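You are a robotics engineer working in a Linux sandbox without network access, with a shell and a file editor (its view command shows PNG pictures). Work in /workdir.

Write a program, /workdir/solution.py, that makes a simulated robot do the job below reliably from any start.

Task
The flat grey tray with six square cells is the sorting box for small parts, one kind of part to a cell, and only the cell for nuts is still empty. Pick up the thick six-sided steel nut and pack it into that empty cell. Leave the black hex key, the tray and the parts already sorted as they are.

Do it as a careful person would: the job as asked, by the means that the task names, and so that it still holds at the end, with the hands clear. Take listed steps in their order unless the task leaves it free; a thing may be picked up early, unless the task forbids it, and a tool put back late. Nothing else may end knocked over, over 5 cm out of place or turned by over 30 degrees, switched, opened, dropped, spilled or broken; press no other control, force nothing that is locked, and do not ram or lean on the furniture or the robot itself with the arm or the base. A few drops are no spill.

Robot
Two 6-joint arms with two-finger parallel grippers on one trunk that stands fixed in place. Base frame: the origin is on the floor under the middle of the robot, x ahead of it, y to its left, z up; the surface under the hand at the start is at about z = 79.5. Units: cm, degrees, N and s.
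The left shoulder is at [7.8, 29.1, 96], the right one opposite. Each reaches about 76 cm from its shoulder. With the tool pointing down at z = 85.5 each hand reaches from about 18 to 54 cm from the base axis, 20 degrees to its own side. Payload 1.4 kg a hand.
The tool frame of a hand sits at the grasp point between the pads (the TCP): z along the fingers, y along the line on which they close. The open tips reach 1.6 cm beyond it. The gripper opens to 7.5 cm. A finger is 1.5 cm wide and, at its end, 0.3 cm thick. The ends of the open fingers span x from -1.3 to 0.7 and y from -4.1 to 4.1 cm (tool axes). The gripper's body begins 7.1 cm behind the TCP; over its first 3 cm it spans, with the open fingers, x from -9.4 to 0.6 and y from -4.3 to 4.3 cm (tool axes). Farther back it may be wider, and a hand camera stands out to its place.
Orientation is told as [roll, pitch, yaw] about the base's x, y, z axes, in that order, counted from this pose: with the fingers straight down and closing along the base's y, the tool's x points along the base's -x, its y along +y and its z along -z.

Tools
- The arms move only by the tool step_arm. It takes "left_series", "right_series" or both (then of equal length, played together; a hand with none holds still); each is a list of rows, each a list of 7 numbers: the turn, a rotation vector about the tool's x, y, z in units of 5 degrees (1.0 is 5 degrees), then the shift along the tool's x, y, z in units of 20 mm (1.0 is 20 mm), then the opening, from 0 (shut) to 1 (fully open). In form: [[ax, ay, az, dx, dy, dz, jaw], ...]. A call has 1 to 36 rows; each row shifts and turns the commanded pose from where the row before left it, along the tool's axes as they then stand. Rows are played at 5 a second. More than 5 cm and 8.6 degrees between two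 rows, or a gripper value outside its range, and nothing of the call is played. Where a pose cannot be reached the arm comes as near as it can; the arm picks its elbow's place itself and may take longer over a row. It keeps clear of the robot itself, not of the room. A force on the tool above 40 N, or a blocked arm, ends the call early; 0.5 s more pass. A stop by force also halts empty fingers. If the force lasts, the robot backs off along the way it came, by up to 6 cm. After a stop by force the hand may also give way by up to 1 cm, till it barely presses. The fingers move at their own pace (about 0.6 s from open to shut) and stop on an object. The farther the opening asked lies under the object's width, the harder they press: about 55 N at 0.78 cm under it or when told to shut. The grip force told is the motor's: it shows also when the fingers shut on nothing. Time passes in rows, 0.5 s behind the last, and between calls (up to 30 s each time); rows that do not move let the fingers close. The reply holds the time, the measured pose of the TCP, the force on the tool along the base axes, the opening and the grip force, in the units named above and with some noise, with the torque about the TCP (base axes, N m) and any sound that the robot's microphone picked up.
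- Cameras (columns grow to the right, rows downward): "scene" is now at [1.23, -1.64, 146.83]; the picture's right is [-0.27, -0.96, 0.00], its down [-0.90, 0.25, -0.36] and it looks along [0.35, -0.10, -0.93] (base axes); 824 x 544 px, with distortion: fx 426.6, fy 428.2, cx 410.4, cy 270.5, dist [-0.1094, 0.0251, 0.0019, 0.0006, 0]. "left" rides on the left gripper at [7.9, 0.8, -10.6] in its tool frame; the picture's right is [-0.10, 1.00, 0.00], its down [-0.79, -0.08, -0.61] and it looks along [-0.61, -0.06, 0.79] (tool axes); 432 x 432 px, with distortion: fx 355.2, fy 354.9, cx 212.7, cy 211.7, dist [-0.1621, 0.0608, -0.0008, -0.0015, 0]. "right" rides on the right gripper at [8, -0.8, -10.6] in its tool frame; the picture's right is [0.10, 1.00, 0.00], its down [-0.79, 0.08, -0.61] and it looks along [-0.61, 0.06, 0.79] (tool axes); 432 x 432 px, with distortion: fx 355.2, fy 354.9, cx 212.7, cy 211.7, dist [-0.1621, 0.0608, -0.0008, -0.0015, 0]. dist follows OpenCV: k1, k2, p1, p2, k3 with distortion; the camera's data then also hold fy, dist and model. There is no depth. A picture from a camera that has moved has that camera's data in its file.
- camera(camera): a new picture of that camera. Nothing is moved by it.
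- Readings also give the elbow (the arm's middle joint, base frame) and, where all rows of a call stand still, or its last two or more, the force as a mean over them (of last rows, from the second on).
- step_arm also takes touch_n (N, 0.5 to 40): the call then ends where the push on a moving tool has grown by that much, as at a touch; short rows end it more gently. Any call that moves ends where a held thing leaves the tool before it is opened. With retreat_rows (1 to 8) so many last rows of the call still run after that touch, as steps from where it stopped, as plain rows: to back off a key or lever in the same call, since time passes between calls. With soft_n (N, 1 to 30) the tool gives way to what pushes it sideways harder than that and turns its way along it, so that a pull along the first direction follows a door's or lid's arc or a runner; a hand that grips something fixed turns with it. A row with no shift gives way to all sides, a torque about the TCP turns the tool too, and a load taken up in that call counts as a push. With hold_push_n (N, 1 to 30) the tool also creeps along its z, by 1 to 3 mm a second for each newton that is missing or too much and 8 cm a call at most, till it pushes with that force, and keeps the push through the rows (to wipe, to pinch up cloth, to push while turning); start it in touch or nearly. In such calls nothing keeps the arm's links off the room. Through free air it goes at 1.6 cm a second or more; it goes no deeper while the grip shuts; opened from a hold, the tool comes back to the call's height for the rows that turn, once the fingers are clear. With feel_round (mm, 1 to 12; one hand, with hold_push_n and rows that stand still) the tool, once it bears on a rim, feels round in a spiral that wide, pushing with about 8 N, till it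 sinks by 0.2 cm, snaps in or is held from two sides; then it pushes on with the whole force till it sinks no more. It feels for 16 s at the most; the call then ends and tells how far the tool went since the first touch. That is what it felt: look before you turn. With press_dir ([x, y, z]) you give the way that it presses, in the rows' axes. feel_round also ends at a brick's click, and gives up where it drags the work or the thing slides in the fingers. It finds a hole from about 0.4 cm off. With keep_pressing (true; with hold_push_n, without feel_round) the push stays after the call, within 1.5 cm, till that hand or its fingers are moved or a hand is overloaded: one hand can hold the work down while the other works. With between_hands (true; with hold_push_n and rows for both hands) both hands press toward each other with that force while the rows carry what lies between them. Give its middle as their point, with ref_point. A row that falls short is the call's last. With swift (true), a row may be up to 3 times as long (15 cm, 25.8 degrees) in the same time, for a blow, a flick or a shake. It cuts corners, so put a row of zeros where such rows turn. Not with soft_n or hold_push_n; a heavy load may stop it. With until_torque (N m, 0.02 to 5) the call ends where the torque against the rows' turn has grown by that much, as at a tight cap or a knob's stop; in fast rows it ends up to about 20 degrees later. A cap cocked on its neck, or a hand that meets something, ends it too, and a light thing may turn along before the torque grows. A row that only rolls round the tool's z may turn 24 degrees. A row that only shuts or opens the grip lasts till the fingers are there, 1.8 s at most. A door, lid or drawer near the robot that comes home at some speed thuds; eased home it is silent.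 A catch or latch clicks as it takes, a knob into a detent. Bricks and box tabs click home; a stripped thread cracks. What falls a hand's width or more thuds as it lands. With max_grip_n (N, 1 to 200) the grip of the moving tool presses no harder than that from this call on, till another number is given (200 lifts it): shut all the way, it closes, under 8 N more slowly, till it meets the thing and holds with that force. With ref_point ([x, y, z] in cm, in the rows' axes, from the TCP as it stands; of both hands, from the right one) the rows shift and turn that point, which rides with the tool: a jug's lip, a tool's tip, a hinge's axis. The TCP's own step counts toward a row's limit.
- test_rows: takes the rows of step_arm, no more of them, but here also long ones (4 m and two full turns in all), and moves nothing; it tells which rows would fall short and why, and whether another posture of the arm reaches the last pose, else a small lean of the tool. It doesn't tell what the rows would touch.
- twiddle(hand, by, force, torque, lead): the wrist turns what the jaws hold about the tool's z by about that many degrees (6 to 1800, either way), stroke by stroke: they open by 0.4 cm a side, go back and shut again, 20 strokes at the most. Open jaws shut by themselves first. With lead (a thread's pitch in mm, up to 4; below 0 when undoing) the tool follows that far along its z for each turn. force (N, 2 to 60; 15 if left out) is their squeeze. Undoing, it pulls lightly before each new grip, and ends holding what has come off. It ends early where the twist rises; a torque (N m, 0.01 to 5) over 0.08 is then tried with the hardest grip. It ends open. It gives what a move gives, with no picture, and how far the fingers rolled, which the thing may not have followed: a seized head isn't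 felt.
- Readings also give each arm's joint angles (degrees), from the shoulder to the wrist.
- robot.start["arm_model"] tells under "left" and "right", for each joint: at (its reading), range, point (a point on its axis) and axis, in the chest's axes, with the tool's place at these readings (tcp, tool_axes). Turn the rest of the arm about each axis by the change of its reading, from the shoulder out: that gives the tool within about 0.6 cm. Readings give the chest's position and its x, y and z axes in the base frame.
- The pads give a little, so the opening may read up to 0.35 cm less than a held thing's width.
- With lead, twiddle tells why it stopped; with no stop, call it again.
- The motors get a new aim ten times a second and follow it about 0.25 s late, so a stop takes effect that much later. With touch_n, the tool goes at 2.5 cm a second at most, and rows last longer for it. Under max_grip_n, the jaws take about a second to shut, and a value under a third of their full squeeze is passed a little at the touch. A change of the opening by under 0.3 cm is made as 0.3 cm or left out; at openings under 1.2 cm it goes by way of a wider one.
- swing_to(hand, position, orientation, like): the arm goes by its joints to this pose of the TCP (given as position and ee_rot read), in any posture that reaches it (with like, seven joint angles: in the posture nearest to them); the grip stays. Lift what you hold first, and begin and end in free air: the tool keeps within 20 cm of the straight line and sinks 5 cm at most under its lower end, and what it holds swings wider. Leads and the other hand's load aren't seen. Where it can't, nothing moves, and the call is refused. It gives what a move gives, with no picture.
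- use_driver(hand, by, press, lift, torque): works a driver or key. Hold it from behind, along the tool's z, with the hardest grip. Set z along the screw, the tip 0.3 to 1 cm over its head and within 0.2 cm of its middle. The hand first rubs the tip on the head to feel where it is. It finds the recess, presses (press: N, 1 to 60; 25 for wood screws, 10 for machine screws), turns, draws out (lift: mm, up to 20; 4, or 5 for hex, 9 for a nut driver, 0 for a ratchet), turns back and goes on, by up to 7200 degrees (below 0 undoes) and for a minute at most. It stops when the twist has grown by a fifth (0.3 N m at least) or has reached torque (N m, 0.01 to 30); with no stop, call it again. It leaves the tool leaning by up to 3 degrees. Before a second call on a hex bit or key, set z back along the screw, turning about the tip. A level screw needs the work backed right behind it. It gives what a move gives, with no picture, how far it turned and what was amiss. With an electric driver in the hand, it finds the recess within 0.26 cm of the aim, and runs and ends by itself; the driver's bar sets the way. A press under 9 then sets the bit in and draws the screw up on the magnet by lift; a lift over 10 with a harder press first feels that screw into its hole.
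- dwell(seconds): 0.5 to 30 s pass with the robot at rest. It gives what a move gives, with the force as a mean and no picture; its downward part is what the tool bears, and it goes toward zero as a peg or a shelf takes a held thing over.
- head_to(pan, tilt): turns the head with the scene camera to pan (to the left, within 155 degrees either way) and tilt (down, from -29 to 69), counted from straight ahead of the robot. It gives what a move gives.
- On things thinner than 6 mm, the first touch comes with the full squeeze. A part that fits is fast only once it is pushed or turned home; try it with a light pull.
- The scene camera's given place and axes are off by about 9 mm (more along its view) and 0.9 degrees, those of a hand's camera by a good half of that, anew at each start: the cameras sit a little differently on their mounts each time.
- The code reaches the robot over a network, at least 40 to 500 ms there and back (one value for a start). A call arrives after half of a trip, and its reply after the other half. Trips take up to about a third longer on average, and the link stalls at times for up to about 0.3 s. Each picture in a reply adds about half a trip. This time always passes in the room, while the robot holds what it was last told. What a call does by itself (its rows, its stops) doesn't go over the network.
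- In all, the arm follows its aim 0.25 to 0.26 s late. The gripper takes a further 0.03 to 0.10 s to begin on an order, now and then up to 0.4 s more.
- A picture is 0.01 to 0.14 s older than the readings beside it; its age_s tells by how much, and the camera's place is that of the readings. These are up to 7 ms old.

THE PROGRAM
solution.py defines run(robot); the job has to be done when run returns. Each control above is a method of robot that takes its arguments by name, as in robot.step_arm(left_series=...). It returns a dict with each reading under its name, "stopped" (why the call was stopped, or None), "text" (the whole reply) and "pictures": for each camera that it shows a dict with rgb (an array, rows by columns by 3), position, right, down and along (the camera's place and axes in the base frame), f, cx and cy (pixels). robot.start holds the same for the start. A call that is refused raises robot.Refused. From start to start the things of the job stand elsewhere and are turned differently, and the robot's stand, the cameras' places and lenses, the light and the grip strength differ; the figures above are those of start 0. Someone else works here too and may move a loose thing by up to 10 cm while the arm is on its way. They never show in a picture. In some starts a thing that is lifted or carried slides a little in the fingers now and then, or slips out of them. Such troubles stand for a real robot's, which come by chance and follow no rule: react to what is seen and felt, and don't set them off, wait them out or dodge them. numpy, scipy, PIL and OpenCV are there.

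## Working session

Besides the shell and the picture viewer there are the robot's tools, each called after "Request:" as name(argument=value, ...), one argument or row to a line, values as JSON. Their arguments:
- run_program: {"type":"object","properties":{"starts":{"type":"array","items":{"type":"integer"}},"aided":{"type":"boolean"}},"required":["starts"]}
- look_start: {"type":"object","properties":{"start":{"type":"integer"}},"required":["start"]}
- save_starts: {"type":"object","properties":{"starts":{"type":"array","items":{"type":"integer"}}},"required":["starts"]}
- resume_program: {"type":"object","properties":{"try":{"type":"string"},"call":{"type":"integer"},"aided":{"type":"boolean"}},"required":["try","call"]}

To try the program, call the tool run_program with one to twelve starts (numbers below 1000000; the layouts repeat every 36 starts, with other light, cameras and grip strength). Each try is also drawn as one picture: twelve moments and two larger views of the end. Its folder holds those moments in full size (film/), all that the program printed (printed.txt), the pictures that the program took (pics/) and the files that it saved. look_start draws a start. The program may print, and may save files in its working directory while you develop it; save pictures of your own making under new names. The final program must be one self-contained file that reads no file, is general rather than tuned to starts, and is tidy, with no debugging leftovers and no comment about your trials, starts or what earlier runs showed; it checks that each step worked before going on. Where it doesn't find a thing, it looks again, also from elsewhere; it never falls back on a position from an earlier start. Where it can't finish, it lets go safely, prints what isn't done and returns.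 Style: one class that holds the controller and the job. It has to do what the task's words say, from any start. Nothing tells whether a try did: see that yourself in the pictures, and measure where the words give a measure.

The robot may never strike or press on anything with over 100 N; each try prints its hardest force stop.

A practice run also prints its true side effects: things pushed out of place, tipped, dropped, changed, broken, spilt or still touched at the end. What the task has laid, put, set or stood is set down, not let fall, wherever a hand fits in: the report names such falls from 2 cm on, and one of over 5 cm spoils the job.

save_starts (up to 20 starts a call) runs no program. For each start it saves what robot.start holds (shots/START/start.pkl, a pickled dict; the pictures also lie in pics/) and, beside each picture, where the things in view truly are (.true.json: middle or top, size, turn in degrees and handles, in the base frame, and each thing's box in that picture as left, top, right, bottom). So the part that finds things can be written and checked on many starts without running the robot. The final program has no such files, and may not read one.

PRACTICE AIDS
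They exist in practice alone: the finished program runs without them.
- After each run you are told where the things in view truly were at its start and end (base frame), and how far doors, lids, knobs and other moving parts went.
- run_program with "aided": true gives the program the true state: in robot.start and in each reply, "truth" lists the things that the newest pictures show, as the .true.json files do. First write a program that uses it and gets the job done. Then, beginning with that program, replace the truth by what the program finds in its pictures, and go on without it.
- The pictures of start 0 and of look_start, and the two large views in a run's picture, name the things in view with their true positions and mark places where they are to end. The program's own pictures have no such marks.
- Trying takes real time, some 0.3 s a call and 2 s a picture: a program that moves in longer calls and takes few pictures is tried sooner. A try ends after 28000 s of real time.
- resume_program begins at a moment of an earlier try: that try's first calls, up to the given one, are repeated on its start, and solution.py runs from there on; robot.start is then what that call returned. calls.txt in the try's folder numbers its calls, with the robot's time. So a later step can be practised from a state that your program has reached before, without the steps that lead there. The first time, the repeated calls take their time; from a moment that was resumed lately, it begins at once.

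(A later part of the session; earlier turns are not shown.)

```bash
cd /workdir/dev && cat build.sh && cat head.py && cat ctrl.py
```

```text
#!/bin/bash
cd /workdir/dev
core(){ cat head.py; printf '\n\nclass NutPacker:\n    """The arm controller, the sight and the job."""\n\n'; cat ctrl.py vision.py job.py; }
if [ "$1" = final ]; then core | grep -v '# DEV$' > ../solution.py; else core > core.py; cat core.py proxy.py $2 > ../solution.py; fi
python3 -c "import ast;ast.parse(open('/workdir/solution.py').read())"
"""Pack the loose steel nut into the empty cell of the six-cell sorting tray.

The head camera finds the tray, its empty cell and the nut. The hand camera then
measures nut and cell against the fingertips that it sees in the same picture, and
heights are found by touch. Lengths are in cm and angles in degrees, in the base frame.
"""
import cv2
import numpy as np
from scipy import ndimage
from scipy.spatial.transform import Rotation

# The work. Tray coordinates run along its short side, then along its long side.
BENCH_Z = 79.5
NUT_RADIUS, NUT_BORE, NUT_HEIGHT, NUT_CHAMFER = 0.92, 0.41, 0.8, 0.09
TRAY_HALF = (10.0, 14.5)
TRAY_HEIGHT, TRAY_FLOOR, CELL_HALF = 1.2, 0.35, 4.3
CELLS = np.array([(a, b) for a in (-4.75, 4.75) for b in (-9.3, 0.0, 9.3)])

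# The robot. Points are in tool axes, from the TCP.
SIDES = {"left": 1, "right": -1}
TOOL_DOWN = np.diag([-1.0, 1.0, -1.0])
PINCH = np.array([0.1, 0.0, 1.3])       # where the middle of the nut is held
TIP = np.array([0.65, 0.0, 1.6])        # the edge of the fingertips that touches first
WRIST = np.array([-4.36, 0.0, -24.0])
ARM_LENGTH, SHOULDER_OFFSET, FULL_OPENING = 51.0, 2.0, 7.5

# The way of working.
MIN_LEAN, EASY_LEAN, MAX_LEAN = 8, 30, 42
PICK_OPENING, RELEASE_OPENING = 3.8, 2.9
LOOK_HEIGHT, AIM_HEIGHT, CARRY_HEIGHT = 5.5, 2.6, 3.7
HEAD_VIEWS = [(0, 52), (20, 56), (-20, 56), (0, 64)]
ATTEMPTS = 8

# The least scores at which a fit is believed.
TRAY_SCORE, SPOT_SCORE, FINGER_SCORE, NUT_SCORE, CELL_SCORE = 0.33, 0.15, 0.35, 0.2, 0.12
BARE_FLOOR = 0.17
    def __init__(self, robot):
        self.robot = robot
        self.reading = robot.start
        self.random = np.random.default_rng(0)
        chest = np.array(robot.start["chest position"], float)
        chest_axes = np.array(robot.start["chest axes"], float)
        self.shoulder = {}
        for hand in SIDES:
            joints = robot.start["arm_model"][hand]["point"]
            self.shoulder[hand] = chest + np.array([*joints[0][:2], joints[1][2]]) @ chest_axes
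        self.command = {hand: self.pose(hand) for hand in SIDES}
        self.opening = {hand: self.width(hand) for hand in SIDES}
        self.mount_error = {}       # per hand: how far the fingertips appear off, in tool axes
        self.tray = None            # its middle and yaw, as the head camera saw them last
        self.cell = None            # the nut's cell, in tray coordinates
        self.tray_at_first = None   # plan view of the tray before the nut went near it
        self.misses = []            # places where the hand camera found no nut
        self.carrier = None         # the hand that holds the nut, and where it took it from
        self.source = None

    # ------------------------------------------------------------------ arms

    def pose(self, hand):
        """The measured pinch point and tool axes."""
        axes = Rotation.from_euler("xyz", self.reading[f"{hand}_ee_rot"], degrees=True).as_matrix() @ TOOL_DOWN
        return np.array(self.reading[f"{hand}_position"], float) + axes @ PINCH, axes

    def width(self, hand):
        return float(self.reading[f"{hand}_width"])

    def holds_nut(self, hand):
        return self.opening[hand] == 0 and 0.55 < self.width(hand) < 2.1

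    @staticmethod
    def attitude(heading, lean):
        """Tool axes with the fingers leaning out along the heading and closing across it."""
        return Rotation.from_euler("ZY", [heading, -lean], degrees=True).as_matrix() @ TOOL_DOWN

    def bearing(self, hand, place):
        way = place[:2] - self.shoulder[hand][:2]
        return float(np.degrees(np.arctan2(way[1], way[0])))

    def lean_needed(self, hand, place, height, heading=None):
        """The least lean of the tool at which the hand reaches this high over a place."""
        heading = self.bearing(hand, place) if heading is None else heading
        for lean in range(MIN_LEAN, 75):
            wrist = (*place, BENCH_Z + height) + self.attitude(heading, lean) @ (WRIST - PINCH) - self.shoulder[hand]
            if np.hypot(np.linalg.norm(wrist[:2]) - SHOULDER_OFFSET, wrist[2]) <= ARM_LENGTH:
                return lean
        return 75

    def rows_to(self, hand, point, axes, count):
        """Rows for step_arm that take the pinch point along a straight line."""
        start, start_axes = self.command[hand]
        turn = Rotation.from_matrix(start_axes.T @ axes).as_rotvec() / count
        step_axes = Rotation.from_rotvec(turn).as_matrix()
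        rows, now = [], start_axes
        for _ in range(count):
            shift = now.T @ (point - start) / count + PINCH - step_axes @ PINCH
            rows.append([*(np.degrees(turn) / 5).tolist(), *(shift / 2).tolist(), self.jaw(hand)])
            now = now @ step_axes
        return rows

    def jaw(self, hand):
        return min(1.0, self.opening[hand] / FULL_OPENING)

    def move_hands(self, goals, pace=3.0, rest=1):
        """Move hands to goals (pinch point, axes) at pace cm a row, then let them come to rest."""
        goals = {hand: (np.array(point, float), axes) for hand, (point, axes) in goals.items()}
        count = 1
        for hand, (point, axes) in goals.items():
            start, start_axes = self.command[hand]
            angle = np.degrees(Rotation.from_matrix(start_axes.T @ axes).magnitude())
            count = max(count, int(np.ceil(max(np.linalg.norm(point - start) / pace, angle / (2 * pace)))))
        rows = {f"{hand}_series": self.rows_to(hand, *goal, count) + [[0.0] * 6 + [self.jaw(hand)]] * rest
                for hand, goal in goals.items()}
        for first in range(0, count + rest, 36):
            self.reading = self.robot.step_arm(**{name: series[first:first + 36] for name, series in rows.items()})
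            if self.reading["stopped"]:
                self.command.update({hand: self.pose(hand) for hand in goals})
                raise RuntimeError(f"a move was {self.reading['stopped']}")
        self.command.update(goals)

    def move(self, hand, point, axes=None, pace=3.0):
        """Move one hand through free air and check that it got there with its load."""
        loaded = self.holds_nut(hand)
        self.move_hands({hand: (point, self.command[hand][1] if axes is None else axes)}, pace)
        if loaded and not self.holds_nut(hand):
            raise RuntimeError("the nut slipped out of the fingers")
        if np.linalg.norm(self.pose(hand)[0] - point) > 2.5:
            raise RuntimeError("the hand did not get to its place")

    def raise_hand(self, hand, height):
        point = self.command[hand][0]
        self.move(hand, (*point[:2], max(point[2], BENCH_Z + height)), pace=1.5)

    def grip(self, hand, opening):
        self.opening[hand] = opening
        self.move_hands({hand: self.command[hand]}, rest=3)

    def touch_down(self, hand, place, ground):
        """Lower the hand over a place till it rests lightly. Gives the fingertips' height.

        Joint friction swamps the force reading, so a touch shows as the soft arm
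        ceasing to follow its command.
        """
        axes = self.command[hand][1]
        aim, z = self.command[hand][0][:2].copy(), min(self.command[hand][0][2], ground + 1.6)
        heights = [self.pose(hand)[0][2]]
        loaded = self.holds_nut(hand)
        while z > ground - 4.0:
            if len(heights) == 1 or heights[-2] - heights[-1] > 0.15:
                aim += 0.6 * np.clip(place - self.pose(hand)[0][:2], -0.6, 0.6)
            z -= 0.45
            self.move_hands({hand: ((*aim, z), axes)}, pace=0.8)
            if loaded and not self.holds_nut(hand):
                raise RuntimeError("the nut slipped out of the fingers")
            heights.append(self.pose(hand)[0][2])
            lag = heights[-1] - z
            if len(heights) > 2 and (lag > 2.4 or (lag > 1.45 and heights[-3] - heights[-1] < 0.2)):
                self.move_hands({hand: ((*aim, heights[-1] - 1.0), axes)})
                point, axes = self.pose(hand)
                return float((point + axes @ (TIP - PINCH))[2])
        raise RuntimeError("the fingers met no surface")

    def park(self):
        """Take both hands up and aside, clear of the work and of the head camera's view."""
        for hand in SIDES:
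            if self.command[hand][0][2] < BENCH_Z + LOOK_HEIGHT:
                self.raise_hand(hand, LOOK_HEIGHT + 1)
        self.opening = dict.fromkeys(SIDES, FULL_OPENING)
        self.move_hands({hand: ((22.0, 36.0 * side, BENCH_Z + 21), TOOL_DOWN) for hand, side in SIDES.items()})
```

```bash
cd /workdir/dev && cat vision.py
```

```text
    # ------------------------------------------------------------------ camera geometry

    @staticmethod
    def spin(degrees):
        """Matrix of a turn in the horizontal plane."""
        c, s = np.cos(np.radians(degrees)), np.sin(np.radians(degrees))
        return np.array([[c, -s], [s, c]])

    @staticmethod
    def project(view, points):
        """Pixel columns and rows of points; far outside the picture if not in view."""
        axes = np.array([view["right"], view["down"], view["along"]], np.float32)
        local = (points - view["position"]).astype(np.float32) @ axes.T
        depth = np.maximum(local[..., 2], 1e-3)
        x, y = np.clip(local[..., 0] / depth, -3, 3), np.clip(local[..., 1] / depth, -3, 3)
        k1, k2, p1, p2, k3 = (float(k) for k in view.get("dist", [0] * 5))
        r = np.minimum(x * x + y * y, 2.0)
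        gain = 1 + r * (k1 + r * (k2 + r * k3))
        u = x * gain + 2 * p1 * x * y + p2 * (r + 2 * x * x)
        v = y * gain + 2 * p2 * x * y + p1 * (r + 2 * y * y)
        return view["f"] * u + view["cx"], view.get("fy", view["f"]) * v + view["cy"]

    def plan_view(self, view, centre, half, step, z, yaw=0.0):
        """The plane at height z as seen from above: log colour, and each pixel's place."""
        ticks = [np.arange(-round(h / step), round(h / step) + 1) * step for h in half]
        places = np.stack(np.meshgrid(*ticks, indexing="ij"), -1) @ self.spin(yaw).T + centre
        u, v = self.project(view, np.dstack([places, np.full(places.shape[:2], z)]))
        image = cv2.remap(view["rgb"], u.astype(np.float32), v.astype(np.float32), cv2.INTER_CUBIC)
        return np.log(image.astype(np.float32) + 8), places

    # ------------------------------------------------------------------ head camera

    def find_tray(self, view, centre=(58.0, 0.0), half=(42.0, 56.0)):
        """Match the grid of walls. Gives the score, the middle and the yaw."""
        def match(middle, reach, step, yaws):
            image, places = self.plan_view(view, middle, reach, step, BENCH_Z + TRAY_HEIGHT - 0.2)
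            grey = image.mean(2)
            size = 2 * round(1.1 / step) + 1
            lines = np.minimum(ndimage.grey_closing(grey, size) - grey, 0.22)
            ticks = np.arange(-round(19 / step), round(19 / step) + 1) * step
            grid = np.stack(np.meshgrid(ticks, ticks, indexing="ij"), -1)
            best = (-1.0, None, None)
            for yaw in yaws:
                local = grid @ self.spin(yaw)
                outside = (np.abs(local) - TRAY_HALF).max(-1)
                in_cell = (CELL_HALF - np.abs(local[..., None, :] - CELLS).max(-1)).max(-1)
                walls = np.clip(0.5 - np.maximum(outside, in_cell) / step, 0, 1)
                used = (outside < 1.5) & (in_cell < 1.5)
                kernel = ((walls - walls[used].mean()) * used).astype(np.float32)
                mean_of = (used / used.sum()).astype(np.float32)
                spread = cv2.filter2D(lines ** 2, -1, mean_of) - cv2.filter2D(lines, -1, mean_of) ** 2
                score = cv2.filter2D(lines, -1, kernel) / np.sqrt(
                    np.maximum(spread, 1e-3) * used.sum() * (kernel ** 2).sum())
                rim = round(15 / step)
                score, inner = score[rim:-rim, rim:-rim], places[rim:-rim, rim:-rim]
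                at = np.unravel_index(score.argmax(), score.shape)
                if score[at] > best[0]:
                    best = (float(score[at]), inner[at], float(yaw))
            return best

        _, middle, yaw = match(centre, half, 0.4, np.arange(-90, 90, 3))
        return match(middle, (20.0, 20.0), 0.2, yaw + np.arange(-2, 2.1, 0.5))

    def cell_fill(self, view, middle, yaw):
        """How much a cell's floor differs from a bare floor."""
        image, _ = self.plan_view(view, middle, (2.4, 2.8), 0.15, BENCH_Z + TRAY_FLOOR + 0.3, yaw)
        image = cv2.GaussianBlur(image, (0, 0), 1.0)
        return float(np.percentile(np.abs(image - np.median(image, (0, 1))).max(2), 97))

    def find_small_parts(self, view, centre=(48.0, 0.0), half=(26.0, 42.0)):
        """Nut-sized spots of high contrast on an even ground: (score, place), best first."""
        step = 0.15
        image, places = self.plan_view(view, centre, half, step, BENCH_Z + NUT_HEIGHT * 0.7)
        grey = cv2.GaussianBlur(image.mean(2), (0, 0), 0.7)
        ticks = np.arange(-20, 21) * step
        offset = ticks[:, None] + 1j * ticks[None, :]
        radius = np.abs(offset)

        def mean_over(values, mask):
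            return cv2.filter2D(values, -1, (mask / mask.sum()).astype(np.float32))

        def spread_over(values, mask):
            return np.sqrt(np.maximum(mean_over(values ** 2, mask) - mean_over(values, mask) ** 2, 0))

        grey -= grey.mean()
        body = (radius > 0.45) & (radius < 0.8)
        gleam = mean_over(grey, body) - 0.5 * (
            mean_over(grey, radius < 0.3) + mean_over(grey, (radius > 1.05) & (radius < 1.4)))
        contrast = spread_over(grey, radius < 1.0)
        sectors = [(radius > 1.6) & (radius < 2.3) & (np.abs(np.angle(offset / 1j ** (k / 2))) < np.pi / 4)
                   for k in range(8)]
        clutter = np.sort([spread_over(grey, sector) for sector in sectors], 0)
        ground = mean_over(grey, (radius > 1.6) & (radius < 2.3))
        dark = np.maximum(ground - mean_over(grey, radius < 1.0) - 0.1, 0)
        score = contrast + gleam - 2 * clutter[4] - 0.5 * clutter[7] - 2 * dark
        peaks = np.argwhere((score == ndimage.maximum_filter(score, 15)) & (score > 0.02))
        return sorted(((float(score[i, j]), places[i, j]) for i, j in peaks), key=lambda p: -p[0])

    # ------------------------------------------------------------------ hand camera

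    @staticmethod
    def edge_field(view, blur):
        """Edge direction as a doubled angle (two channels), its length levelling off at 1."""
        grey = cv2.GaussianBlur(np.log(view["rgb"].mean(2, dtype=np.float32) + 8), (0, 0), 0.8)
        slope = cv2.Sobel(grey, cv2.CV_32F, 1, 0) + 1j * cv2.Sobel(grey, cv2.CV_32F, 0, 1)
        size = np.abs(slope) + 1e-6
        knee = max(0.3, 6 * float(np.median(size)))
        field = -(slope / size) ** 2 * size / (size + knee)
        field = np.dstack([field.real, field.imag]).astype(np.float32)
        return cv2.GaussianBlur(field, (0, 0), blur) if blur else field

    def edge_scores(self, view, field, model, guesses):
        """How well the model's edges lie on the picture's, for each row of parameters."""
        scores = []
        for part in np.array_split(guesses, len(guesses) // 2000 + 1):
            points, tangents, weights = model(part)
            u, v = self.project(view, points)
            du, dv = self.project(view, points + 0.05 * tangents)
            du, dv = du - u, dv - v
            seen = cv2.remap(field, u.astype(np.float32), v.astype(np.float32), cv2.INTER_LINEAR)
            along = (seen[..., 0] * (du * du - dv * dv) + seen[..., 1] * 2 * du * dv) / (du * du + dv * dv + 1e-9)
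            scores.append((along * weights).sum(1) / np.broadcast_to(weights, along.shape).sum(1))
        return np.concatenate(scores)

    def fit_edges(self, view, model, ranges, scatter, doubt, blur, seeds=3):
        """Fit an edge model: a grid search over ranges, then shrinking random searches.

        scatter is the first size of the random search and doubt the cost of each
        parameter's square. Gives the score and the parameters.
        """
        fields = [self.edge_field(view, b) for b in (blur, blur / 2, 0)]
        grid = np.stack(np.meshgrid(*ranges, indexing="ij"), -1).reshape(-1, len(ranges))
        rough = self.edge_scores(view, fields[0], model, grid) - grid ** 2 @ doubt
        found = []
        for _ in range(seeds):
            best, size = grid[rough.argmax()], np.array(scatter, float)
            rough[np.abs((grid - best) / (2.5 * size)).max(1) < 1] = -np.inf
            for field in [fields[0]] * 2 + [fields[1]] * 4 + [fields[2]] * 4:
                guesses = best + size * self.random.standard_normal((40 * len(size), len(size)))
                scores = self.edge_scores(view, field, model, guesses) - guesses ** 2 @ doubt
                elite = guesses[np.argsort(-scores)[:4 * len(size)]]
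                best, size = elite.mean(0), 0.4 * size + 0.7 * elite.std(0)
            found.append((float(scores.max()), best))
        return max(found, key=lambda f: f[0])

    @staticmethod
    def sample_edges(edges, count):
        """Points along straight edges, and the edges' directions there."""
        edges = np.array(edges, float)
        spans = edges[:, 1] - edges[:, 0]
        points = edges[:, None, 0] + (np.arange(count)[:, None] + 0.5) / count * spans[:, None]
        return points.reshape(-1, 3), np.repeat(spans / np.linalg.norm(spans, axis=1)[:, None], count, 0)

    def fit_fingers(self, view, tcp, axes, opening):
        """How far the fingertips appear from where they belong, in tool axes."""
        outline = np.array([(-2.0, 0, -0.35), (-1.3, 0, 0.55), (-0.4, 0, 1.6), (0.65, 0, 1.6),
                            (0.66, 0.25, 1.6), (0.68, 0.47, 0.55), (0.7, 0.7, -0.5)]) + (0, opening / 2, 0)
        edges = [pair for side in (outline, outline * (1, -1, 1)) for pair in zip(side, side[1:])]
        points, tangents = self.sample_edges(edges, 4)
        points, tangents = tcp + points @ axes.T, tangents @ axes.T
        camera_axes = np.array([view["right"], view["down"], view["along"]])

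        def model(shifts):
            return points + (shifts @ camera_axes)[:, None], tangents, np.ones(len(points))

        across = np.arange(-1.3, 1.31, 0.1)
        score, shift = self.fit_edges(view, model, (across, across, np.arange(-1.2, 1.21, 0.3)),
                                      (0.08, 0.08, 0.25), (0.01, 0.01, 0.01), 1.5, seeds=2)
        return score, shift @ camera_axes @ axes

    def fit_nut(self, view, near, reach, ground):
        """Fit a hexagon nut lying on the ground. Gives the score, its middle and a corner's yaw."""
        steps = np.arange(19)
        ring = np.c_[np.cos(np.radians(20 * steps)), np.sin(np.radians(20 * steps))]
        bore = np.c_[NUT_BORE * ring, np.full(19, NUT_HEIGHT)]
        hexagon = np.c_[[np.interp(steps, steps[::3], NUT_RADIUS * c[::3]) for c in ring.T]].T
        chamfer = NUT_CHAMFER * (steps % 3 == 0)
        top, foot = np.c_[hexagon, NUT_HEIGHT - chamfer], np.c_[hexagon, chamfer]
        parts = [self.sample_edges(list(zip(top, top[1:])), 2), self.sample_edges(list(zip(bore, bore[1:])), 1),
                 self.sample_edges(list(zip(foot, foot[1:])), 1), self.sample_edges(list(zip(foot[:18:3], top[::3])), 3)]
        points, tangents = (np.vstack(column) for column in zip(*parts))
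        middle = np.array([*near, ground])
        sight = view["position"] - middle
        slant = np.linalg.norm(sight[:2]) / np.linalg.norm(sight)

        def model(guesses):
            turn = Rotation.from_euler("z", guesses[:, 3:], degrees=True).as_matrix().transpose(0, 2, 1)
            facing = np.cos(np.radians(guesses[:, 3:] + 30 + 60 * np.arange(6)) - np.arctan2(sight[1], sight[0])) > 0
            outline = facing != np.roll(facing, 1, 1)
            weights = np.hstack([np.ones((len(guesses), 54)), 0.7 * slant * np.repeat(facing, 3, 1),
                                 slant * np.repeat(outline, 3, 1)])
            shifts = guesses[:, 2:3] * sight / np.linalg.norm(sight)
            shifts[:, :2] += guesses[:, :2]
            return middle + shifts[:, None] + points @ turn, tangents @ turn, weights

        across = np.arange(-reach, reach + 0.01, 0.12)
        score, best = self.fit_edges(view, model, (across, across, [0.0], np.arange(-30, 30, 15.0)),
                                     (0.08, 0.08, 0.5, 8.0), (0, 0, 0.01, 0), 1.2, seeds=5)
        return score, middle[:2] + best[:2], float(best[3])

    def fit_cell(self, view, pivot, tray, yaw, cell):
        """Fit the walls in and round a cell, allowing for a tilt of the hand about the pivot.

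        Gives the score and the middle of the cell's floor.
        """
        eye = (view["position"][:2] - tray) @ self.spin(yaw)
        edges = []
        for middle, half, outward in [(c, (CELL_HALF, CELL_HALF), -1) for c in CELLS] + [((0, 0), TRAY_HALF, 1)]:
            for normal in np.array([(1, 0), (0, 1), (-1, 0), (0, -1)]):
                ends = [middle + (normal + sign * normal[::-1]) * half for sign in (-1, 1)]
                heights = [TRAY_HEIGHT]
                if outward * normal @ (eye - ends[0]) > 0:
                    heights.append(0.0 if outward > 0 else TRAY_FLOOR)
                stops = np.linspace(*ends, 4 if outward > 0 else 2)
                edges += [((*a, z), (*b, z)) for z in heights for a, b in zip(stops, stops[1:])]
        points, tangents = self.sample_edges(edges, 7)
        turn = Rotation.from_euler("z", yaw, degrees=True).as_matrix()
        origin = np.array([*tray, BENCH_Z]) - pivot
        close = np.abs(points[:, :2] - cell).max(1) < 10
        points, tangents = points[close] @ turn.T + origin, tangents[close] @ turn.T
        floor = turn @ (*cell, TRAY_FLOOR) + origin

        def model(guesses):
            tilt = Rotation.from_rotvec(guesses[:, 3:], degrees=True).as_matrix().transpose(0, 2, 1)
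            return pivot + guesses[:, None, :3] + points @ tilt, tangents @ tilt, np.ones(len(points))

        across, tilts = np.arange(-3.2, 3.3, 0.4), [-3.5, 0.0, 3.5]
        score, best = self.fit_edges(view, model, (across, across, [0.0], tilts, tilts, tilts),
                                     (0.3, 0.3, 0.35, 2.0, 2.0, 2.0), (0, 0, 0.01, 1e-4, 1e-4, 1e-4), 3.0)
        return score, pivot + best[:3] + Rotation.from_rotvec(best[3:], degrees=True).apply(floor)
```

```bash
cd /workdir/dev && cat job.py && cat proxy.py && cat rp.py && cat calls.py && ls /workdir /workdir/runs 2>/dev/null
```

```text
    def hand_view(self, hand):
        """A picture from the hand camera, its place corrected by where the fingertips show."""
        view = dict(self.robot.camera(camera=hand)["pictures"][hand])
        point, axes = self.pose(hand)
        if self.opening[hand] > 0:
            score, error = self.fit_fingers(view, point - axes @ PINCH, axes, self.width(hand))
            if score > FINGER_SCORE:
                self.mount_error.setdefault(hand, []).append(error)
        view["position"] = view["position"] - axes @ np.median(self.mount_error.get(hand, [np.zeros(3)]), 0)
        return view

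    def clutter_at_fingers(self, view, nut, heading):
        """The share of the ground under the open fingers that is not bare."""
        image, places = self.plan_view(view, nut, (3.2, 3.2), 0.1, BENCH_Z + NUT_HEIGHT / 2, heading)
        grey = cv2.GaussianBlur(image.mean(2), (0, 0), 1.0)
        along, across = np.abs((places - nut) @ self.spin(heading)).transpose(2, 0, 1)
        ground = np.median(grey[(np.hypot(along, across) > 1.3) & (np.hypot(along, across) < 2.4)])
        under = (along < 1.1) & (across > 1.4) & (across < PICK_OPENING / 2 + 1.0)
        return float(np.clip((np.abs(grey[under] - ground) - 0.15) / 0.15, 0, 1).mean())

    # ------------------------------------------------------------------ the job

    def in_base(self, local):
        middle, yaw = self.tray
        return middle + self.spin(yaw) @ local

    def in_tray(self, place):
        middle, yaw = self.tray
        return (place - middle) @ self.spin(yaw)

    def head_views(self):
        """Head camera pictures that show the tray, from one direction after another."""
        for pan, tilt in HEAD_VIEWS:
            self.reading = self.robot.head_to(pan=pan, tilt=tilt)
            view = self.robot.camera(camera="scene")["pictures"]["scene"]
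            score, middle, yaw = self.find_tray(view)
            if score < TRAY_SCORE:
                continue
            if self.tray:
                yaw += 180 * round((self.tray[1] - yaw) / 180)
            self.tray = middle, yaw
            if self.cell is None:
                fills = [self.cell_fill(view, self.in_base(cell), yaw) for cell in CELLS]
                if min(fills) > BARE_FLOOR:
                    continue
                self.cell = CELLS[np.argmin(fills)]
                self.tray_at_first = self.tray_plan(view)[0]
            yield view

    def tray_plan(self, view):
        middle, yaw = self.tray
        image, places = self.plan_view(view, middle, np.add(TRAY_HALF, 2), 0.15, BENCH_Z + TRAY_FLOOR + 0.5, yaw)
        return cv2.GaussianBlur(image.mean(2) - image.mean(), (0, 0), 1.0), places

    def find_change_in_tray(self, view):
        """The strongest nut-sized change in the tray since the first look: score and place."""
        now, places = self.tray_plan(view)
        before = self.tray_at_first
        shift, _ = cv2.phaseCorrelate(before, now, cv2.createHanningWindow(now.shape[::-1], cv2.CV_32F))
        before = ndimage.shift(before, np.clip(shift[::-1], -4, 4), order=1, mode="nearest")
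        change = np.maximum(now - ndimage.maximum_filter(before, 3), ndimage.minimum_filter(before, 3) - now)
        change = cv2.GaussianBlur(np.maximum(change, 0), (0, 0), 0.55 / 0.15)
        change[(np.abs(self.in_tray(places)) > np.add(TRAY_HALF, 0.3)).any(2)] = 0
        at = np.unravel_index(change.argmax(), change.shape)
        return float(change[at]), places[at]

    def survey(self):
        """Look from the head for the tray, its empty cell and the nut. Gives the nut's likeliest place."""
        best = None
        for view in self.head_views():
            spots = [(score, place) for score, place in self.find_small_parts(view)
                     if (np.abs(self.in_tray(place)) > TRAY_HALF).any()]
            change, place = self.find_change_in_tray(view)
            if change > 0.04:
                if self.in_cell(place):
                    return place
                spots.append((0.6, place))
            for score, place in spots:
                score *= 0.6 ** sum(np.linalg.norm(place - miss) < 2 for miss in self.misses)
                if score > (best[0] if best else SPOT_SCORE):
                    best = score, place
            if best and best[0] > 2.5 * SPOT_SCORE:
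                break
        if best is None:
            raise RuntimeError("the tray's empty cell was not found" if self.cell is None else "the nut was not found")
        return best[1]

    def in_cell(self, place):
        return np.abs(self.in_tray(place) - self.cell).max() < CELL_HALF - 0.7

    def drop_point(self, hand, cell):
        """Where to set the nut in the cell: its middle, or a little nearer if that is far to reach."""
        way = cell - self.shoulder[hand][:2]
        short = np.clip((self.lean_needed(hand, cell, CARRY_HEIGHT) - EASY_LEAN) * 0.2, 0, 1.5)
        return cell - short * way / np.linalg.norm(way)

    def cell_lean(self, hand):
        return self.lean_needed(hand, self.drop_point(hand, self.in_base(self.cell)), CARRY_HEIGHT)

    def locate_nut(self, hand, near, reach, ground):
        """Measure the nut with the hand camera. Gives its place, a corner's yaw and the picture."""
        view = self.hand_view(hand)
        score, place, corner = self.fit_nut(view, near, reach, ground)
        print("nut", round(score, 2), place, round(corner))  # DEV
        return (place, corner, view) if score > NUT_SCORE else None

    def choose_heading(self, hand, nut, corner, view):
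        """The heading that puts the pads on two flats, with room for the fingers and an easy reach."""
        bearing = self.bearing(hand, nut)
        nearest = (corner - bearing + 30) % 60 - 30

        def cost(off):
            strain = max(0, self.lean_needed(hand, nut, AIM_HEIGHT, bearing + off) - EASY_LEAN)
            return abs(off) / 30 + strain / 5 + 12 * self.clutter_at_fingers(view, nut, bearing + off)

        return bearing + min((nearest - 60, nearest, nearest + 60), key=lambda off: cost(off) + 99 * (abs(off) > 62))

    def pick(self, hand, spot, least_lean):
        """Grip the nut across its flats and lift it."""
        def hover(place, height, heading):
            lean = min(MAX_LEAN, max(least_lean, self.lean_needed(hand, place, max(height, CARRY_HEIGHT), heading)))
            self.move(hand, (*place, ground + height), self.attitude(heading, lean))

        def measure(near, reach, ground):
            found = self.locate_nut(hand, near, reach, ground)
            if found is None:
                self.misses.append(spot)
                raise RuntimeError("no nut lies where it was expected")
            return found

        ground = BENCH_Z + TRAY_FLOOR * (np.abs(self.in_tray(spot)) < TRAY_HALF).all()
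        hover(spot, LOOK_HEIGHT, self.bearing(hand, spot))
        nut, corner, view = measure(spot, 4.5, ground)
        heading = self.choose_heading(hand, nut, corner, view)
        self.opening[hand] = PICK_OPENING
        for _ in range(2):
            hover(nut, AIM_HEIGHT, heading)
            nut, corner, view = measure(nut, 2.5, ground)
            askew = (corner - heading + 30) % 60 - 30
            if abs(askew) < 12:
                break
            heading = self.choose_heading(hand, nut, corner, view)
        for _ in range(4):
            self.move(hand, (*nut, ground + 1.8), pace=1.5)
            touch = self.touch_down(hand, nut, ground)
            nut, _, _ = measure(nut, 1.8, touch)
            along, across = (nut - self.pose(hand)[0][:2]) @ self.spin(heading)
            print("touch", round(touch, 2), round(along, 2), round(across, 2))  # DEV
            if abs(along) < 0.35 and abs(across) < 0.7:
                break
            self.raise_hand(hand, touch - BENCH_Z + 2.2)
        else:
            raise RuntimeError("the fingers could not be set on either side of the nut")
        self.grip(hand, 0)
        if not self.holds_nut(hand):
            raise RuntimeError("the fingers did not close on the nut")
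        self.carrier, self.source = hand, nut
        self.raise_hand(hand, touch - BENCH_Z + CARRY_HEIGHT)

    def carry(self, hand, place, lean=MIN_LEAN):
        """Take the nut low over the bench to a place."""
        lean = min(MAX_LEAN, max(lean, self.lean_needed(hand, place, CARRY_HEIGHT)))
        self.move(hand, (*place, BENCH_Z + CARRY_HEIGHT), self.attitude(self.bearing(hand, place), lean), pace=1.5)

    def doorstep(self):
        """The spot on the bench just outside the tray from which the cell is entered."""
        local = self.cell.copy()
        local[0] = np.sign(local[0]) * (TRAY_HALF[0] + 2.5)
        return self.in_base(local)

    def measure_cell(self, hand, cell):
        """Measure the empty cell's floor with the hand camera, or give None if it is not there."""
        view, yaw = self.hand_view(hand), self.tray[1]
        score, floor = self.fit_cell(view, self.pose(hand)[0], cell - self.spin(yaw) @ self.cell, yaw, self.cell)
        print("cell", round(score, 2), floor, "from", cell)  # DEV
        return floor if score > CELL_SCORE else None

    def hover_over_cell(self, hand, lean):
        """Bring the nut over the cell. Gives the drop point and the floor's height, or None."""
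        self.carry(hand, self.doorstep(), lean)
        cell = self.in_base(self.cell)
        for look in range(4):
            self.carry(hand, self.drop_point(hand, cell), lean)
            floor = self.measure_cell(hand, cell)
            if floor is None:
                return None
            if look and np.linalg.norm(floor[:2] - cell) < 0.8:
                return self.drop_point(hand, floor[:2]), floor[2]
            cell = floor[:2]
        return None

    def place(self, hand):
        """Set the nut down in its cell."""
        lean = min(EASY_LEAN, np.degrees(np.arccos(-self.command[hand][1][2, 2])))
        for _ in range(3):
            found = self.hover_over_cell(hand, lean)
            if found:
                self.set_down(hand, *found)
                return
            doorstep = self.doorstep()
            self.carry(hand, doorstep, lean)
            self.carry(hand, np.array([doorstep[0], 30.0 * SIDES[hand]]), lean)
            next(self.head_views(), None)
        raise RuntimeError("the empty cell could not be made out from close by")

    def set_down(self, hand, place, ground):
        """Lower the nut till it rests, let go and lift the fingers off it."""
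        self.move(hand, (*place, self.command[hand][0][2]), pace=1.5)
        touch = self.touch_down(hand, place, ground)
        print("set", round(touch - ground, 2), self.pose(hand)[0])  # DEV
        self.grip(hand, RELEASE_OPENING)
        if self.width(hand) < 2.3:
            raise RuntimeError("the fingers did not open")
        self.carrier = None
        self.raise_hand(hand, LOOK_HEIGHT + 1)

    def let_go(self):
        """After a setback: put a held nut back on the bench, and open the fingers."""
        hand, self.carrier = self.carrier, None
        if hand and self.holds_nut(hand):
            self.raise_hand(hand, CARRY_HEIGHT)
            self.carry(hand, self.source)
            self.set_down(hand, self.source, BENCH_Z)
        for hand in SIDES:
            if self.opening[hand] == 0:
                self.grip(hand, RELEASE_OPENING)

    def attempt(self):
        """Look, and move the nut once if need be. Gives True when the nut is seen in its cell."""
        self.let_go()
        self.park()
        spot = self.survey()
        print("survey", spot, self.tray, self.cell)  # DEV
        if self.in_cell(spot):
            return True
        pick_lean = {hand: self.lean_needed(hand, spot, CARRY_HEIGHT) for hand in SIDES}
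        hand = min(SIDES, key=lambda h: max(pick_lean[h] + 6, self.cell_lean(h)))
        if max(pick_lean[hand] + 6, self.cell_lean(hand)) <= MAX_LEAN:
            self.pick(hand, spot, self.cell_lean(hand) - 20)
            self.place(hand)
        return False

    def run(self):
        trouble = "the nut was not seen in its cell"
        for _ in range(ATTEMPTS):
            try:
                if self.attempt():
                    print("Done: the nut lies in the tray's empty cell.")
                    return
            except (RuntimeError, self.robot.Refused) as error:
                trouble = str(error)
                print(f"Setback: {trouble}.")
        print(f"Not done: the nut is not packed, as {trouble}.")


def run(robot):
    NutPacker(robot).run()


# ---- recording for development
import pickle as _pk
_run=run
class _Rec:
    def __init__(s,r): s._r=r; s.start=r.start; s.Refused=r.Refused; s.log=[]
    def __getattr__(s,n):
        f=getattr(s._r,n)
        def g(**k):
            o=f(**k); s.log.append((n,k,{a:b for a,b in o.items() if a!='text'})); return o
        return g
_f=open('out.txt','w')
import builtins as _b
def print(*a): _b.print(*a,file=_f,flush=True)
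def run(robot):
    np.set_printoptions(precision=2,suppress=True)
    r=_Rec(robot); r.log.append(('start',{},{a:b for a,b in robot.start.items() if a!='pictures'}))
    try: _run(r)
    finally: _pk.dump(r.log,open('rec.pkl','wb'))
import importlib.util,pickle,numpy as np,cv2,glob,time,sys
sp=importlib.util.spec_from_file_location('core','/workdir/dev/core.py');core=importlib.util.module_from_spec(sp);sp.loader.exec_module(core)
from scipy.spatial.transform import Rotation
np.set_printoptions(precision=2,suppress=True,linewidth=200)
class R: pass
def load(d):
    L=pickle.load(open(f'/workdir/runs/{d}/rec.pkl','rb'));r=R();r.start=L[0][2];return L,core.NutPacker(r)
def pics(L):
    last=None
    for i,(n,k,o) in enumerate(L):
        if 'left_position' in o: last=o
        if n=='camera': yield i,k['camera'],o['pictures'][k['camera']],last,{t['name']:t for t in o.get('truth',[])}
import sys,pickle,numpy as np
np.set_printoptions(precision=1,suppress=True,linewidth=200)
L=pickle.load(open(f'/workdir/runs/{sys.argv[1]}/rec.pkl','rb'));h=sys.argv[2]
a,b=(int(x) for x in sys.argv[3:5])
for i,(n,k,o) in list(enumerate(L))[a:b]:
    if h+'_position' in o: print(i,n,len(k.get(h+'_series',[])),o['time_s'],o[h+'_position'],o[h+'_ee_rot'],o[h+'_wrist_force'],o[h+'_width'],np.array(o[h+'_joint angles'])[[0,1,3,4,5,6]],(o['stopped'] or '')[:60])
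    else: print(i,n,k)
/workdir:
dev
ls_truth.py
pics
runs
shots
solution.py
start0

/workdir/runs:
003_start7
004_start8
005_start0
005_start25
005_start8
006_start0
006_start25
006_start8
007_start0
007_start1
007_start10
007_start11
007_start2
007_start3
007_start4
007_start5
007_start6
007_start7
007_start8
007_start9
```

```bash
cd /workdir/runs && for i in 0 1 2 3 4 5 6 7 8 9 10 11; do echo "== $i"; cat 007_start$i/out.txt | cut -c1-170 | head -40; done; ls 007_start0; cat /workdir/dev/kin.py; nproc
```

```text
== 0
survey [33.    1.95] (array([52.6,  3.8]), 0.5) [-4.75  0.  ]
nut 0.2 [29.7  6.2] -2
Setback: no nut lies where it was expected.
survey [38.55 -5.1 ] (array([52.6,  3.8]), 0.5) [-4.75  0.  ]
nut 0.52 [38.94 -5.15] -16
nut 0.46 [38.98 -5.1 ] -16
nut 0.45 [38.91 -4.93] 37
touch 79.69 -0.19 -0.05
cell 0.33 [49.47  4.83 79.87] from [47.85  3.76]
cell 0.34 [49.45  4.82 79.92] from [49.47  4.83]
set 0.16 [49.55  4.69 80.46]
survey [48.7   4.07] (array([52.6,  3.8]), 0.5) [-4.75  0.  ]
Done: the nut lies in the tray's empty cell.
== 1
survey [40.5  13.35] (array([56.8, -2. ]), -0.5) [-4.75  0.  ]
nut 0.51 [40.33 14.15] -4
nut 0.53 [40.3  14.36] -1
nut 0.42 [40.28 14.44] 0
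touch 79.48 -0.11 0.01
cell 0.27 [52.91 -0.15 80.09] from [52.05 -1.96]
cell 0.26 [53.15 -0.16 79.46] from [52.91 -0.15]
set 0.79 [53.11 -0.2  80.72]
survey [53.05 -1.67] (array([56.8, -2. ]), -0.5) [-4.75  0.  ]
Done: the nut lies in the tray's empty cell.
== 2
survey [42.75  3.  ] (array([55.2,  4.4]), 0.5) [-4.75  0.  ]
nut 0.4 [42.67  2.29] -17
nut 0.39 [42.58  2.36] 43
nut 0.26 [42.37  2.64] -18
touch 79.73 -0.35 0.2
nut 0.24 [42.44  2.58] -14
touch 79.69 0.01 0.09
cell 0.27 [50.93  4.43 80.07] from [50.45  4.36]
cell 0.26 [51.    4.41 80.  ] from [50.93  4.43]
set 0.27 [50.8   4.49 80.66]
survey [51.45  4.52] (array([55.2,  4.4]), 0.5) [-4.75  0.  ]
Done: the nut lies in the tray's empty cell.
== 3
survey [45.   5.7] (array([63.8,  0.4]), 0.0) [-4.75  0.  ]
nut 0.52 [44.24  3.78] -33
nut 0.49 [44.06  3.74] 19
nut 0.32 [43.69  4.13] -35
touch 79.74 -0.51 0.18
nut 0.39 [43.82  4.18] 20
touch 79.79 -0.21 0.13
cell 0.32 [59.8  -0.78 80.03] from [59.05  0.4 ]
cell 0.31 [59.71 -1.09 80.07] from [59.8  -0.78]
set 0.96 [59.2  -0.78 81.59]
survey [60.35  0.55] (array([63.8,  0.4]), 0.0) [-4.75  0.  ]
Done: the nut lies in the tray's empty cell.
== 4
survey [38.25  1.95] (array([63.8, -4. ]), 0.5) [-4.75  0.  ]
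nut 0.58 [38.56  2.48] -26
nut 0.51 [38.6   2.31] 35
nut 0.58 [38.56  2.02] -23
touch 79.72 -0.18 -0.26
cell 0.32 [60.96 -3.53 79.81] from [59.05 -4.04]
cell 0.3 [61.02 -3.64 79.78] from [60.96 -3.53]
set 0.83 [61.03 -3.59 81.16]
survey [60.95 -3.57] (array([63.8, -4. ]), 0.5) [-4.75  0.  ]
Done: the nut lies in the tray's empty cell.
== 5
survey [41.55 12.75] (array([58. , -3.2]), -0.5) [-4.75  0.  ]
nut 0.54 [39.93 10.33] -9
nut 0.54 [39.74 10.11] 48
nut 0.35 [39.66 10.11] -9
touch 79.59 -0.02 -0.0
cell 0.23 [52.01 -5.4  80.17] from [53.25 -3.16]
cell 0.26 [51.87 -5.96 79.85] from [52.01 -5.4 ]
set 0.71 [51.99 -5.98 81.06]
survey [54.25 -3.47] (array([58. , -3.2]), -0.5) [-4.75  0.  ]
Done: the nut lies in the tray's empty cell.
== 6
survey [54.3  5.4] (array([ 67.8, -11.4]), -0.5) [-4.75  0.  ]
nut 0.25 [58.75 10.1 ] 23
nut 0.19 [57.48 12.69] 12
Setback: no nut lies where it was expected.
Setback: the hand did not get to its place.
survey [ 76.22 -14.78] (array([ 67.4, -10.8]), -0.5) [-4.75  0.  ]
survey [ 76.42 -20.48] (array([ 67.8, -11.4]), -0.5) [-4.75  0.  ]
survey [ 76.57 -20.33] (array([ 67.8, -11.4]), -0.5) [-4.75  0.  ]
survey [ 76.43 -19.88] (array([ 67.8, -11.4]), -0.5) [-4.75  0.  ]
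survey [ 76.57 -20.78] (array([ 67.8, -11.4]), -0.5) [-4.75  0.  ]
survey [ 76.77 -15.23] (array([ 67.8, -11.4]), -0.5) [-4.75  0.  ]
Not done: the nut is not packed, as the hand did not get to its place.
== 7
survey [45.15  3.6 ] (array([ 69.4, -11. ]), -0.5) [-4.75  0.  ]
nut 0.12 [41.09  0.23] 24
Setback: no nut lies where it was expected.
survey [45.3  -2.85] (array([ 69.4, -11. ]), -0.5) [-4.75  0.  ]
nut 0.56 [45.33 -2.85] 15
nut 0.51 [45.2 -3. ] 14
nut 0.57 [44.77 -3.33] 14
touch 79.88 -0.68 -0.18
nut 0.59 [44.76 -3.23] 14
touch 79.85 -0.03 0.01
cell 0.34 [ 67.9  -11.05  80.35] from [ 64.65 -10.96]
cell 0.31 [ 68.6  -11.12  80.24] from [ 67.9  -11.05]
set 1.33 [ 67.44 -11.47  82.15]
Setback: a move was stopped in row 5 (right hand): the force on the tool passed its limit at 40 N (the readings are from after the stop); the commanded pose is now the me
Setback: a move was stopped in row 3 (right hand): the force on the tool passed its limit at 40 N (the readings are from after the stop); the commanded pose is now the me
Setback: a move was stopped in row 4 (right hand): the force on the tool passed its limit at 40 N (the readings are from after the stop); the commanded pose is now the me
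Setback: a move was stopped in row 3 (right hand): the force on the tool passed its limit at 40 N (the readings are from after the stop); the commanded pose is now the me
Setback: a move was stopped in row 3 (right hand): the force on the tool passed its limit at 40 N (the readings are from after the stop); the commanded pose is now the me
Setback: a move was stopped in row 4 (right hand): the force on the tool passed its limit at 40 N (the readings are from after the stop); the commanded pose is now the me
Setback: a move was stopped in row 2 (right hand): the force on the tool passed its limit at 40 N (the readings are from after the stop); the commanded pose is now the me
Not done: the nut is not packed, as a move was stopped in row 2 (right hand): the force on the tool passed its limit at 40 N (the readings are from after the stop); the c
== 8
survey [43.65 10.95] (array([69.4, -3.2]), -0.5) [-4.75  0.  ]
nut 0.54 [43.4   9.78] -21
nut 0.57 [43.52  9.72] 41
nut 0.6 [43.46  9.47] -19
touch 79.79 -0.33 -0.23
cell 0.33 [65.36 -4.17 79.43] from [64.65 -3.16]
cell 0.33 [65.44 -4.19 79.42] from [65.36 -4.17]
set 0.48 [64.49 -4.56 80.48]
survey [64.75 -3.46] (array([69.4, -3.2]), -0.5) [-4.75  0.  ]
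Done: the nut lies in the tray's empty cell.
== 9
survey [46.05 -1.2 ] (array([60.2, -7. ]), 1.0) [-4.75  0.  ]
nut 0.56 [45.23  0.48] -25
nut 0.56 [45.2   0.49] 36
nut 0.62 [45.17  0.33] -24
touch 79.65 -0.16 -0.12
cell 0.34 [55.36 -5.05 79.77] from [55.45 -7.08]
cell 0.36 [55.29 -4.74 79.66] from [55.36 -5.05]
set 0.35 [55.52 -4.59 80.47]
survey [56.76 -6.57] (array([60.2, -7.2]), -0.5) [-4.75  0.  ]
Done: the nut lies in the tray's empty cell.
== 10
survey [40.8  0. ] (array([59.6,  2. ]), 0.0) [-4.75  0.  ]
nut 0.52 [40.31 -1.36] -22
nut 0.49 [40.27 -1.47] 37
nut 0.32 [40.11 -1.33] -20
touch 79.72 -0.2 0.07
cell 0.26 [55.36  1.27 79.94] from [54.85  2.  ]
cell 0.27 [55.26  1.   79.95] from [55.36  1.27]
set 0.23 [55.37  0.8  80.67]
survey [56.    2.15] (array([59.6,  2. ]), 0.0) [-4.75  0.  ]
Done: the nut lies in the tray's empty cell.
== 11
survey [67.62 -9.95] (array([62.4, -6.6]), -0.5) [-4.75  0.  ]
survey [ 70.91 -11.3 ] (array([62.6, -6.2]), -1.0) [-4.75  0.  ]
survey [ 70.91 -11.45] (array([62.6, -6.2]), -1.0) [-4.75  0.  ]
survey [ 70.91 -11.45] (array([62.6, -6.2]), -1.0) [-4.75  0.  ]
survey [ 70.91 -11.45] (array([62.6, -6.2]), -1.0) [-4.75  0.  ]
survey [ 70.91 -11.45] (array([62.6, -6.2]), -1.0) [-4.75  0.  ]
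survey [ 70.91 -11.45] (array([62.6, -6.2]), -1.0) [-4.75  0.  ]
survey [ 70.91 -11.45] (array([62.6, -6.2]), -1.0) [-4.75  0.  ]
Not done: the nut is not packed, as the nut was not seen in its cell.
calls.txt
film
film.png
out.txt
pics
printed.txt
rec.pkl
solution.py
import numpy as np, pickle, json
from scipy.spatial.transform import Rotation as Rot
from scipy.optimize import least_squares
s=pickle.load(open('/workdir/shots/0/start.pkl','rb'))
DOWN=np.diag([-1.,1,-1])
def fk(m,q):
    p=np.array(m['tcp']);R=np.array(m['tool_axes']).T
    for i in range(6,-1,-1):
        a=np.array(m['axis'][i])
        if not a.any(): continue
        r=Rot.from_rotvec(a/np.linalg.norm(a)*np.radians(q[i]-m['at'][i])).as_matrix()
        c=np.array(m['point'][i]); p=c+r@(p-c); R=r@R
    return p+[0,0,96],R
def ori(yaw,tilt): return Rot.from_euler('ZY',[yaw,-tilt],degrees=True).as_matrix()@DOWN
def ik(m,p,R):
    idx=[0,1,3,4,5,6]; rg=np.array(m['range'])[idx]
    def f(x):
        q=np.zeros(7);q[idx]=x;pp,RR=fk(m,q)
        return np.r_[pp-p,20*Rot.from_matrix(RR@R.T).as_rotvec()]
    r=least_squares(f,np.array(m['at'])[idx],bounds=(rg[:,0],rg[:,1]))
    return r.x,np.linalg.norm(r.fun)
if __name__=='__main__':
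    m=s['arm_model']['right']
    print(ori(0,30))
    for dy in(0,30,-30):
      for tilt in (0,10,20,30,35,40,45):
        best=None;lo=None
        for r in np.arange(24,75,1.0):
            a=np.radians(25);p=np.array([6+r*np.cos(a),-30+r*np.sin(a),81.2])
            q,e=ik(m,p,ori(25+dy,tilt))
            if e<0.05:
                best=(r,q.round(0)); lo=lo or r
        print(dy,tilt,lo,best)
2
```

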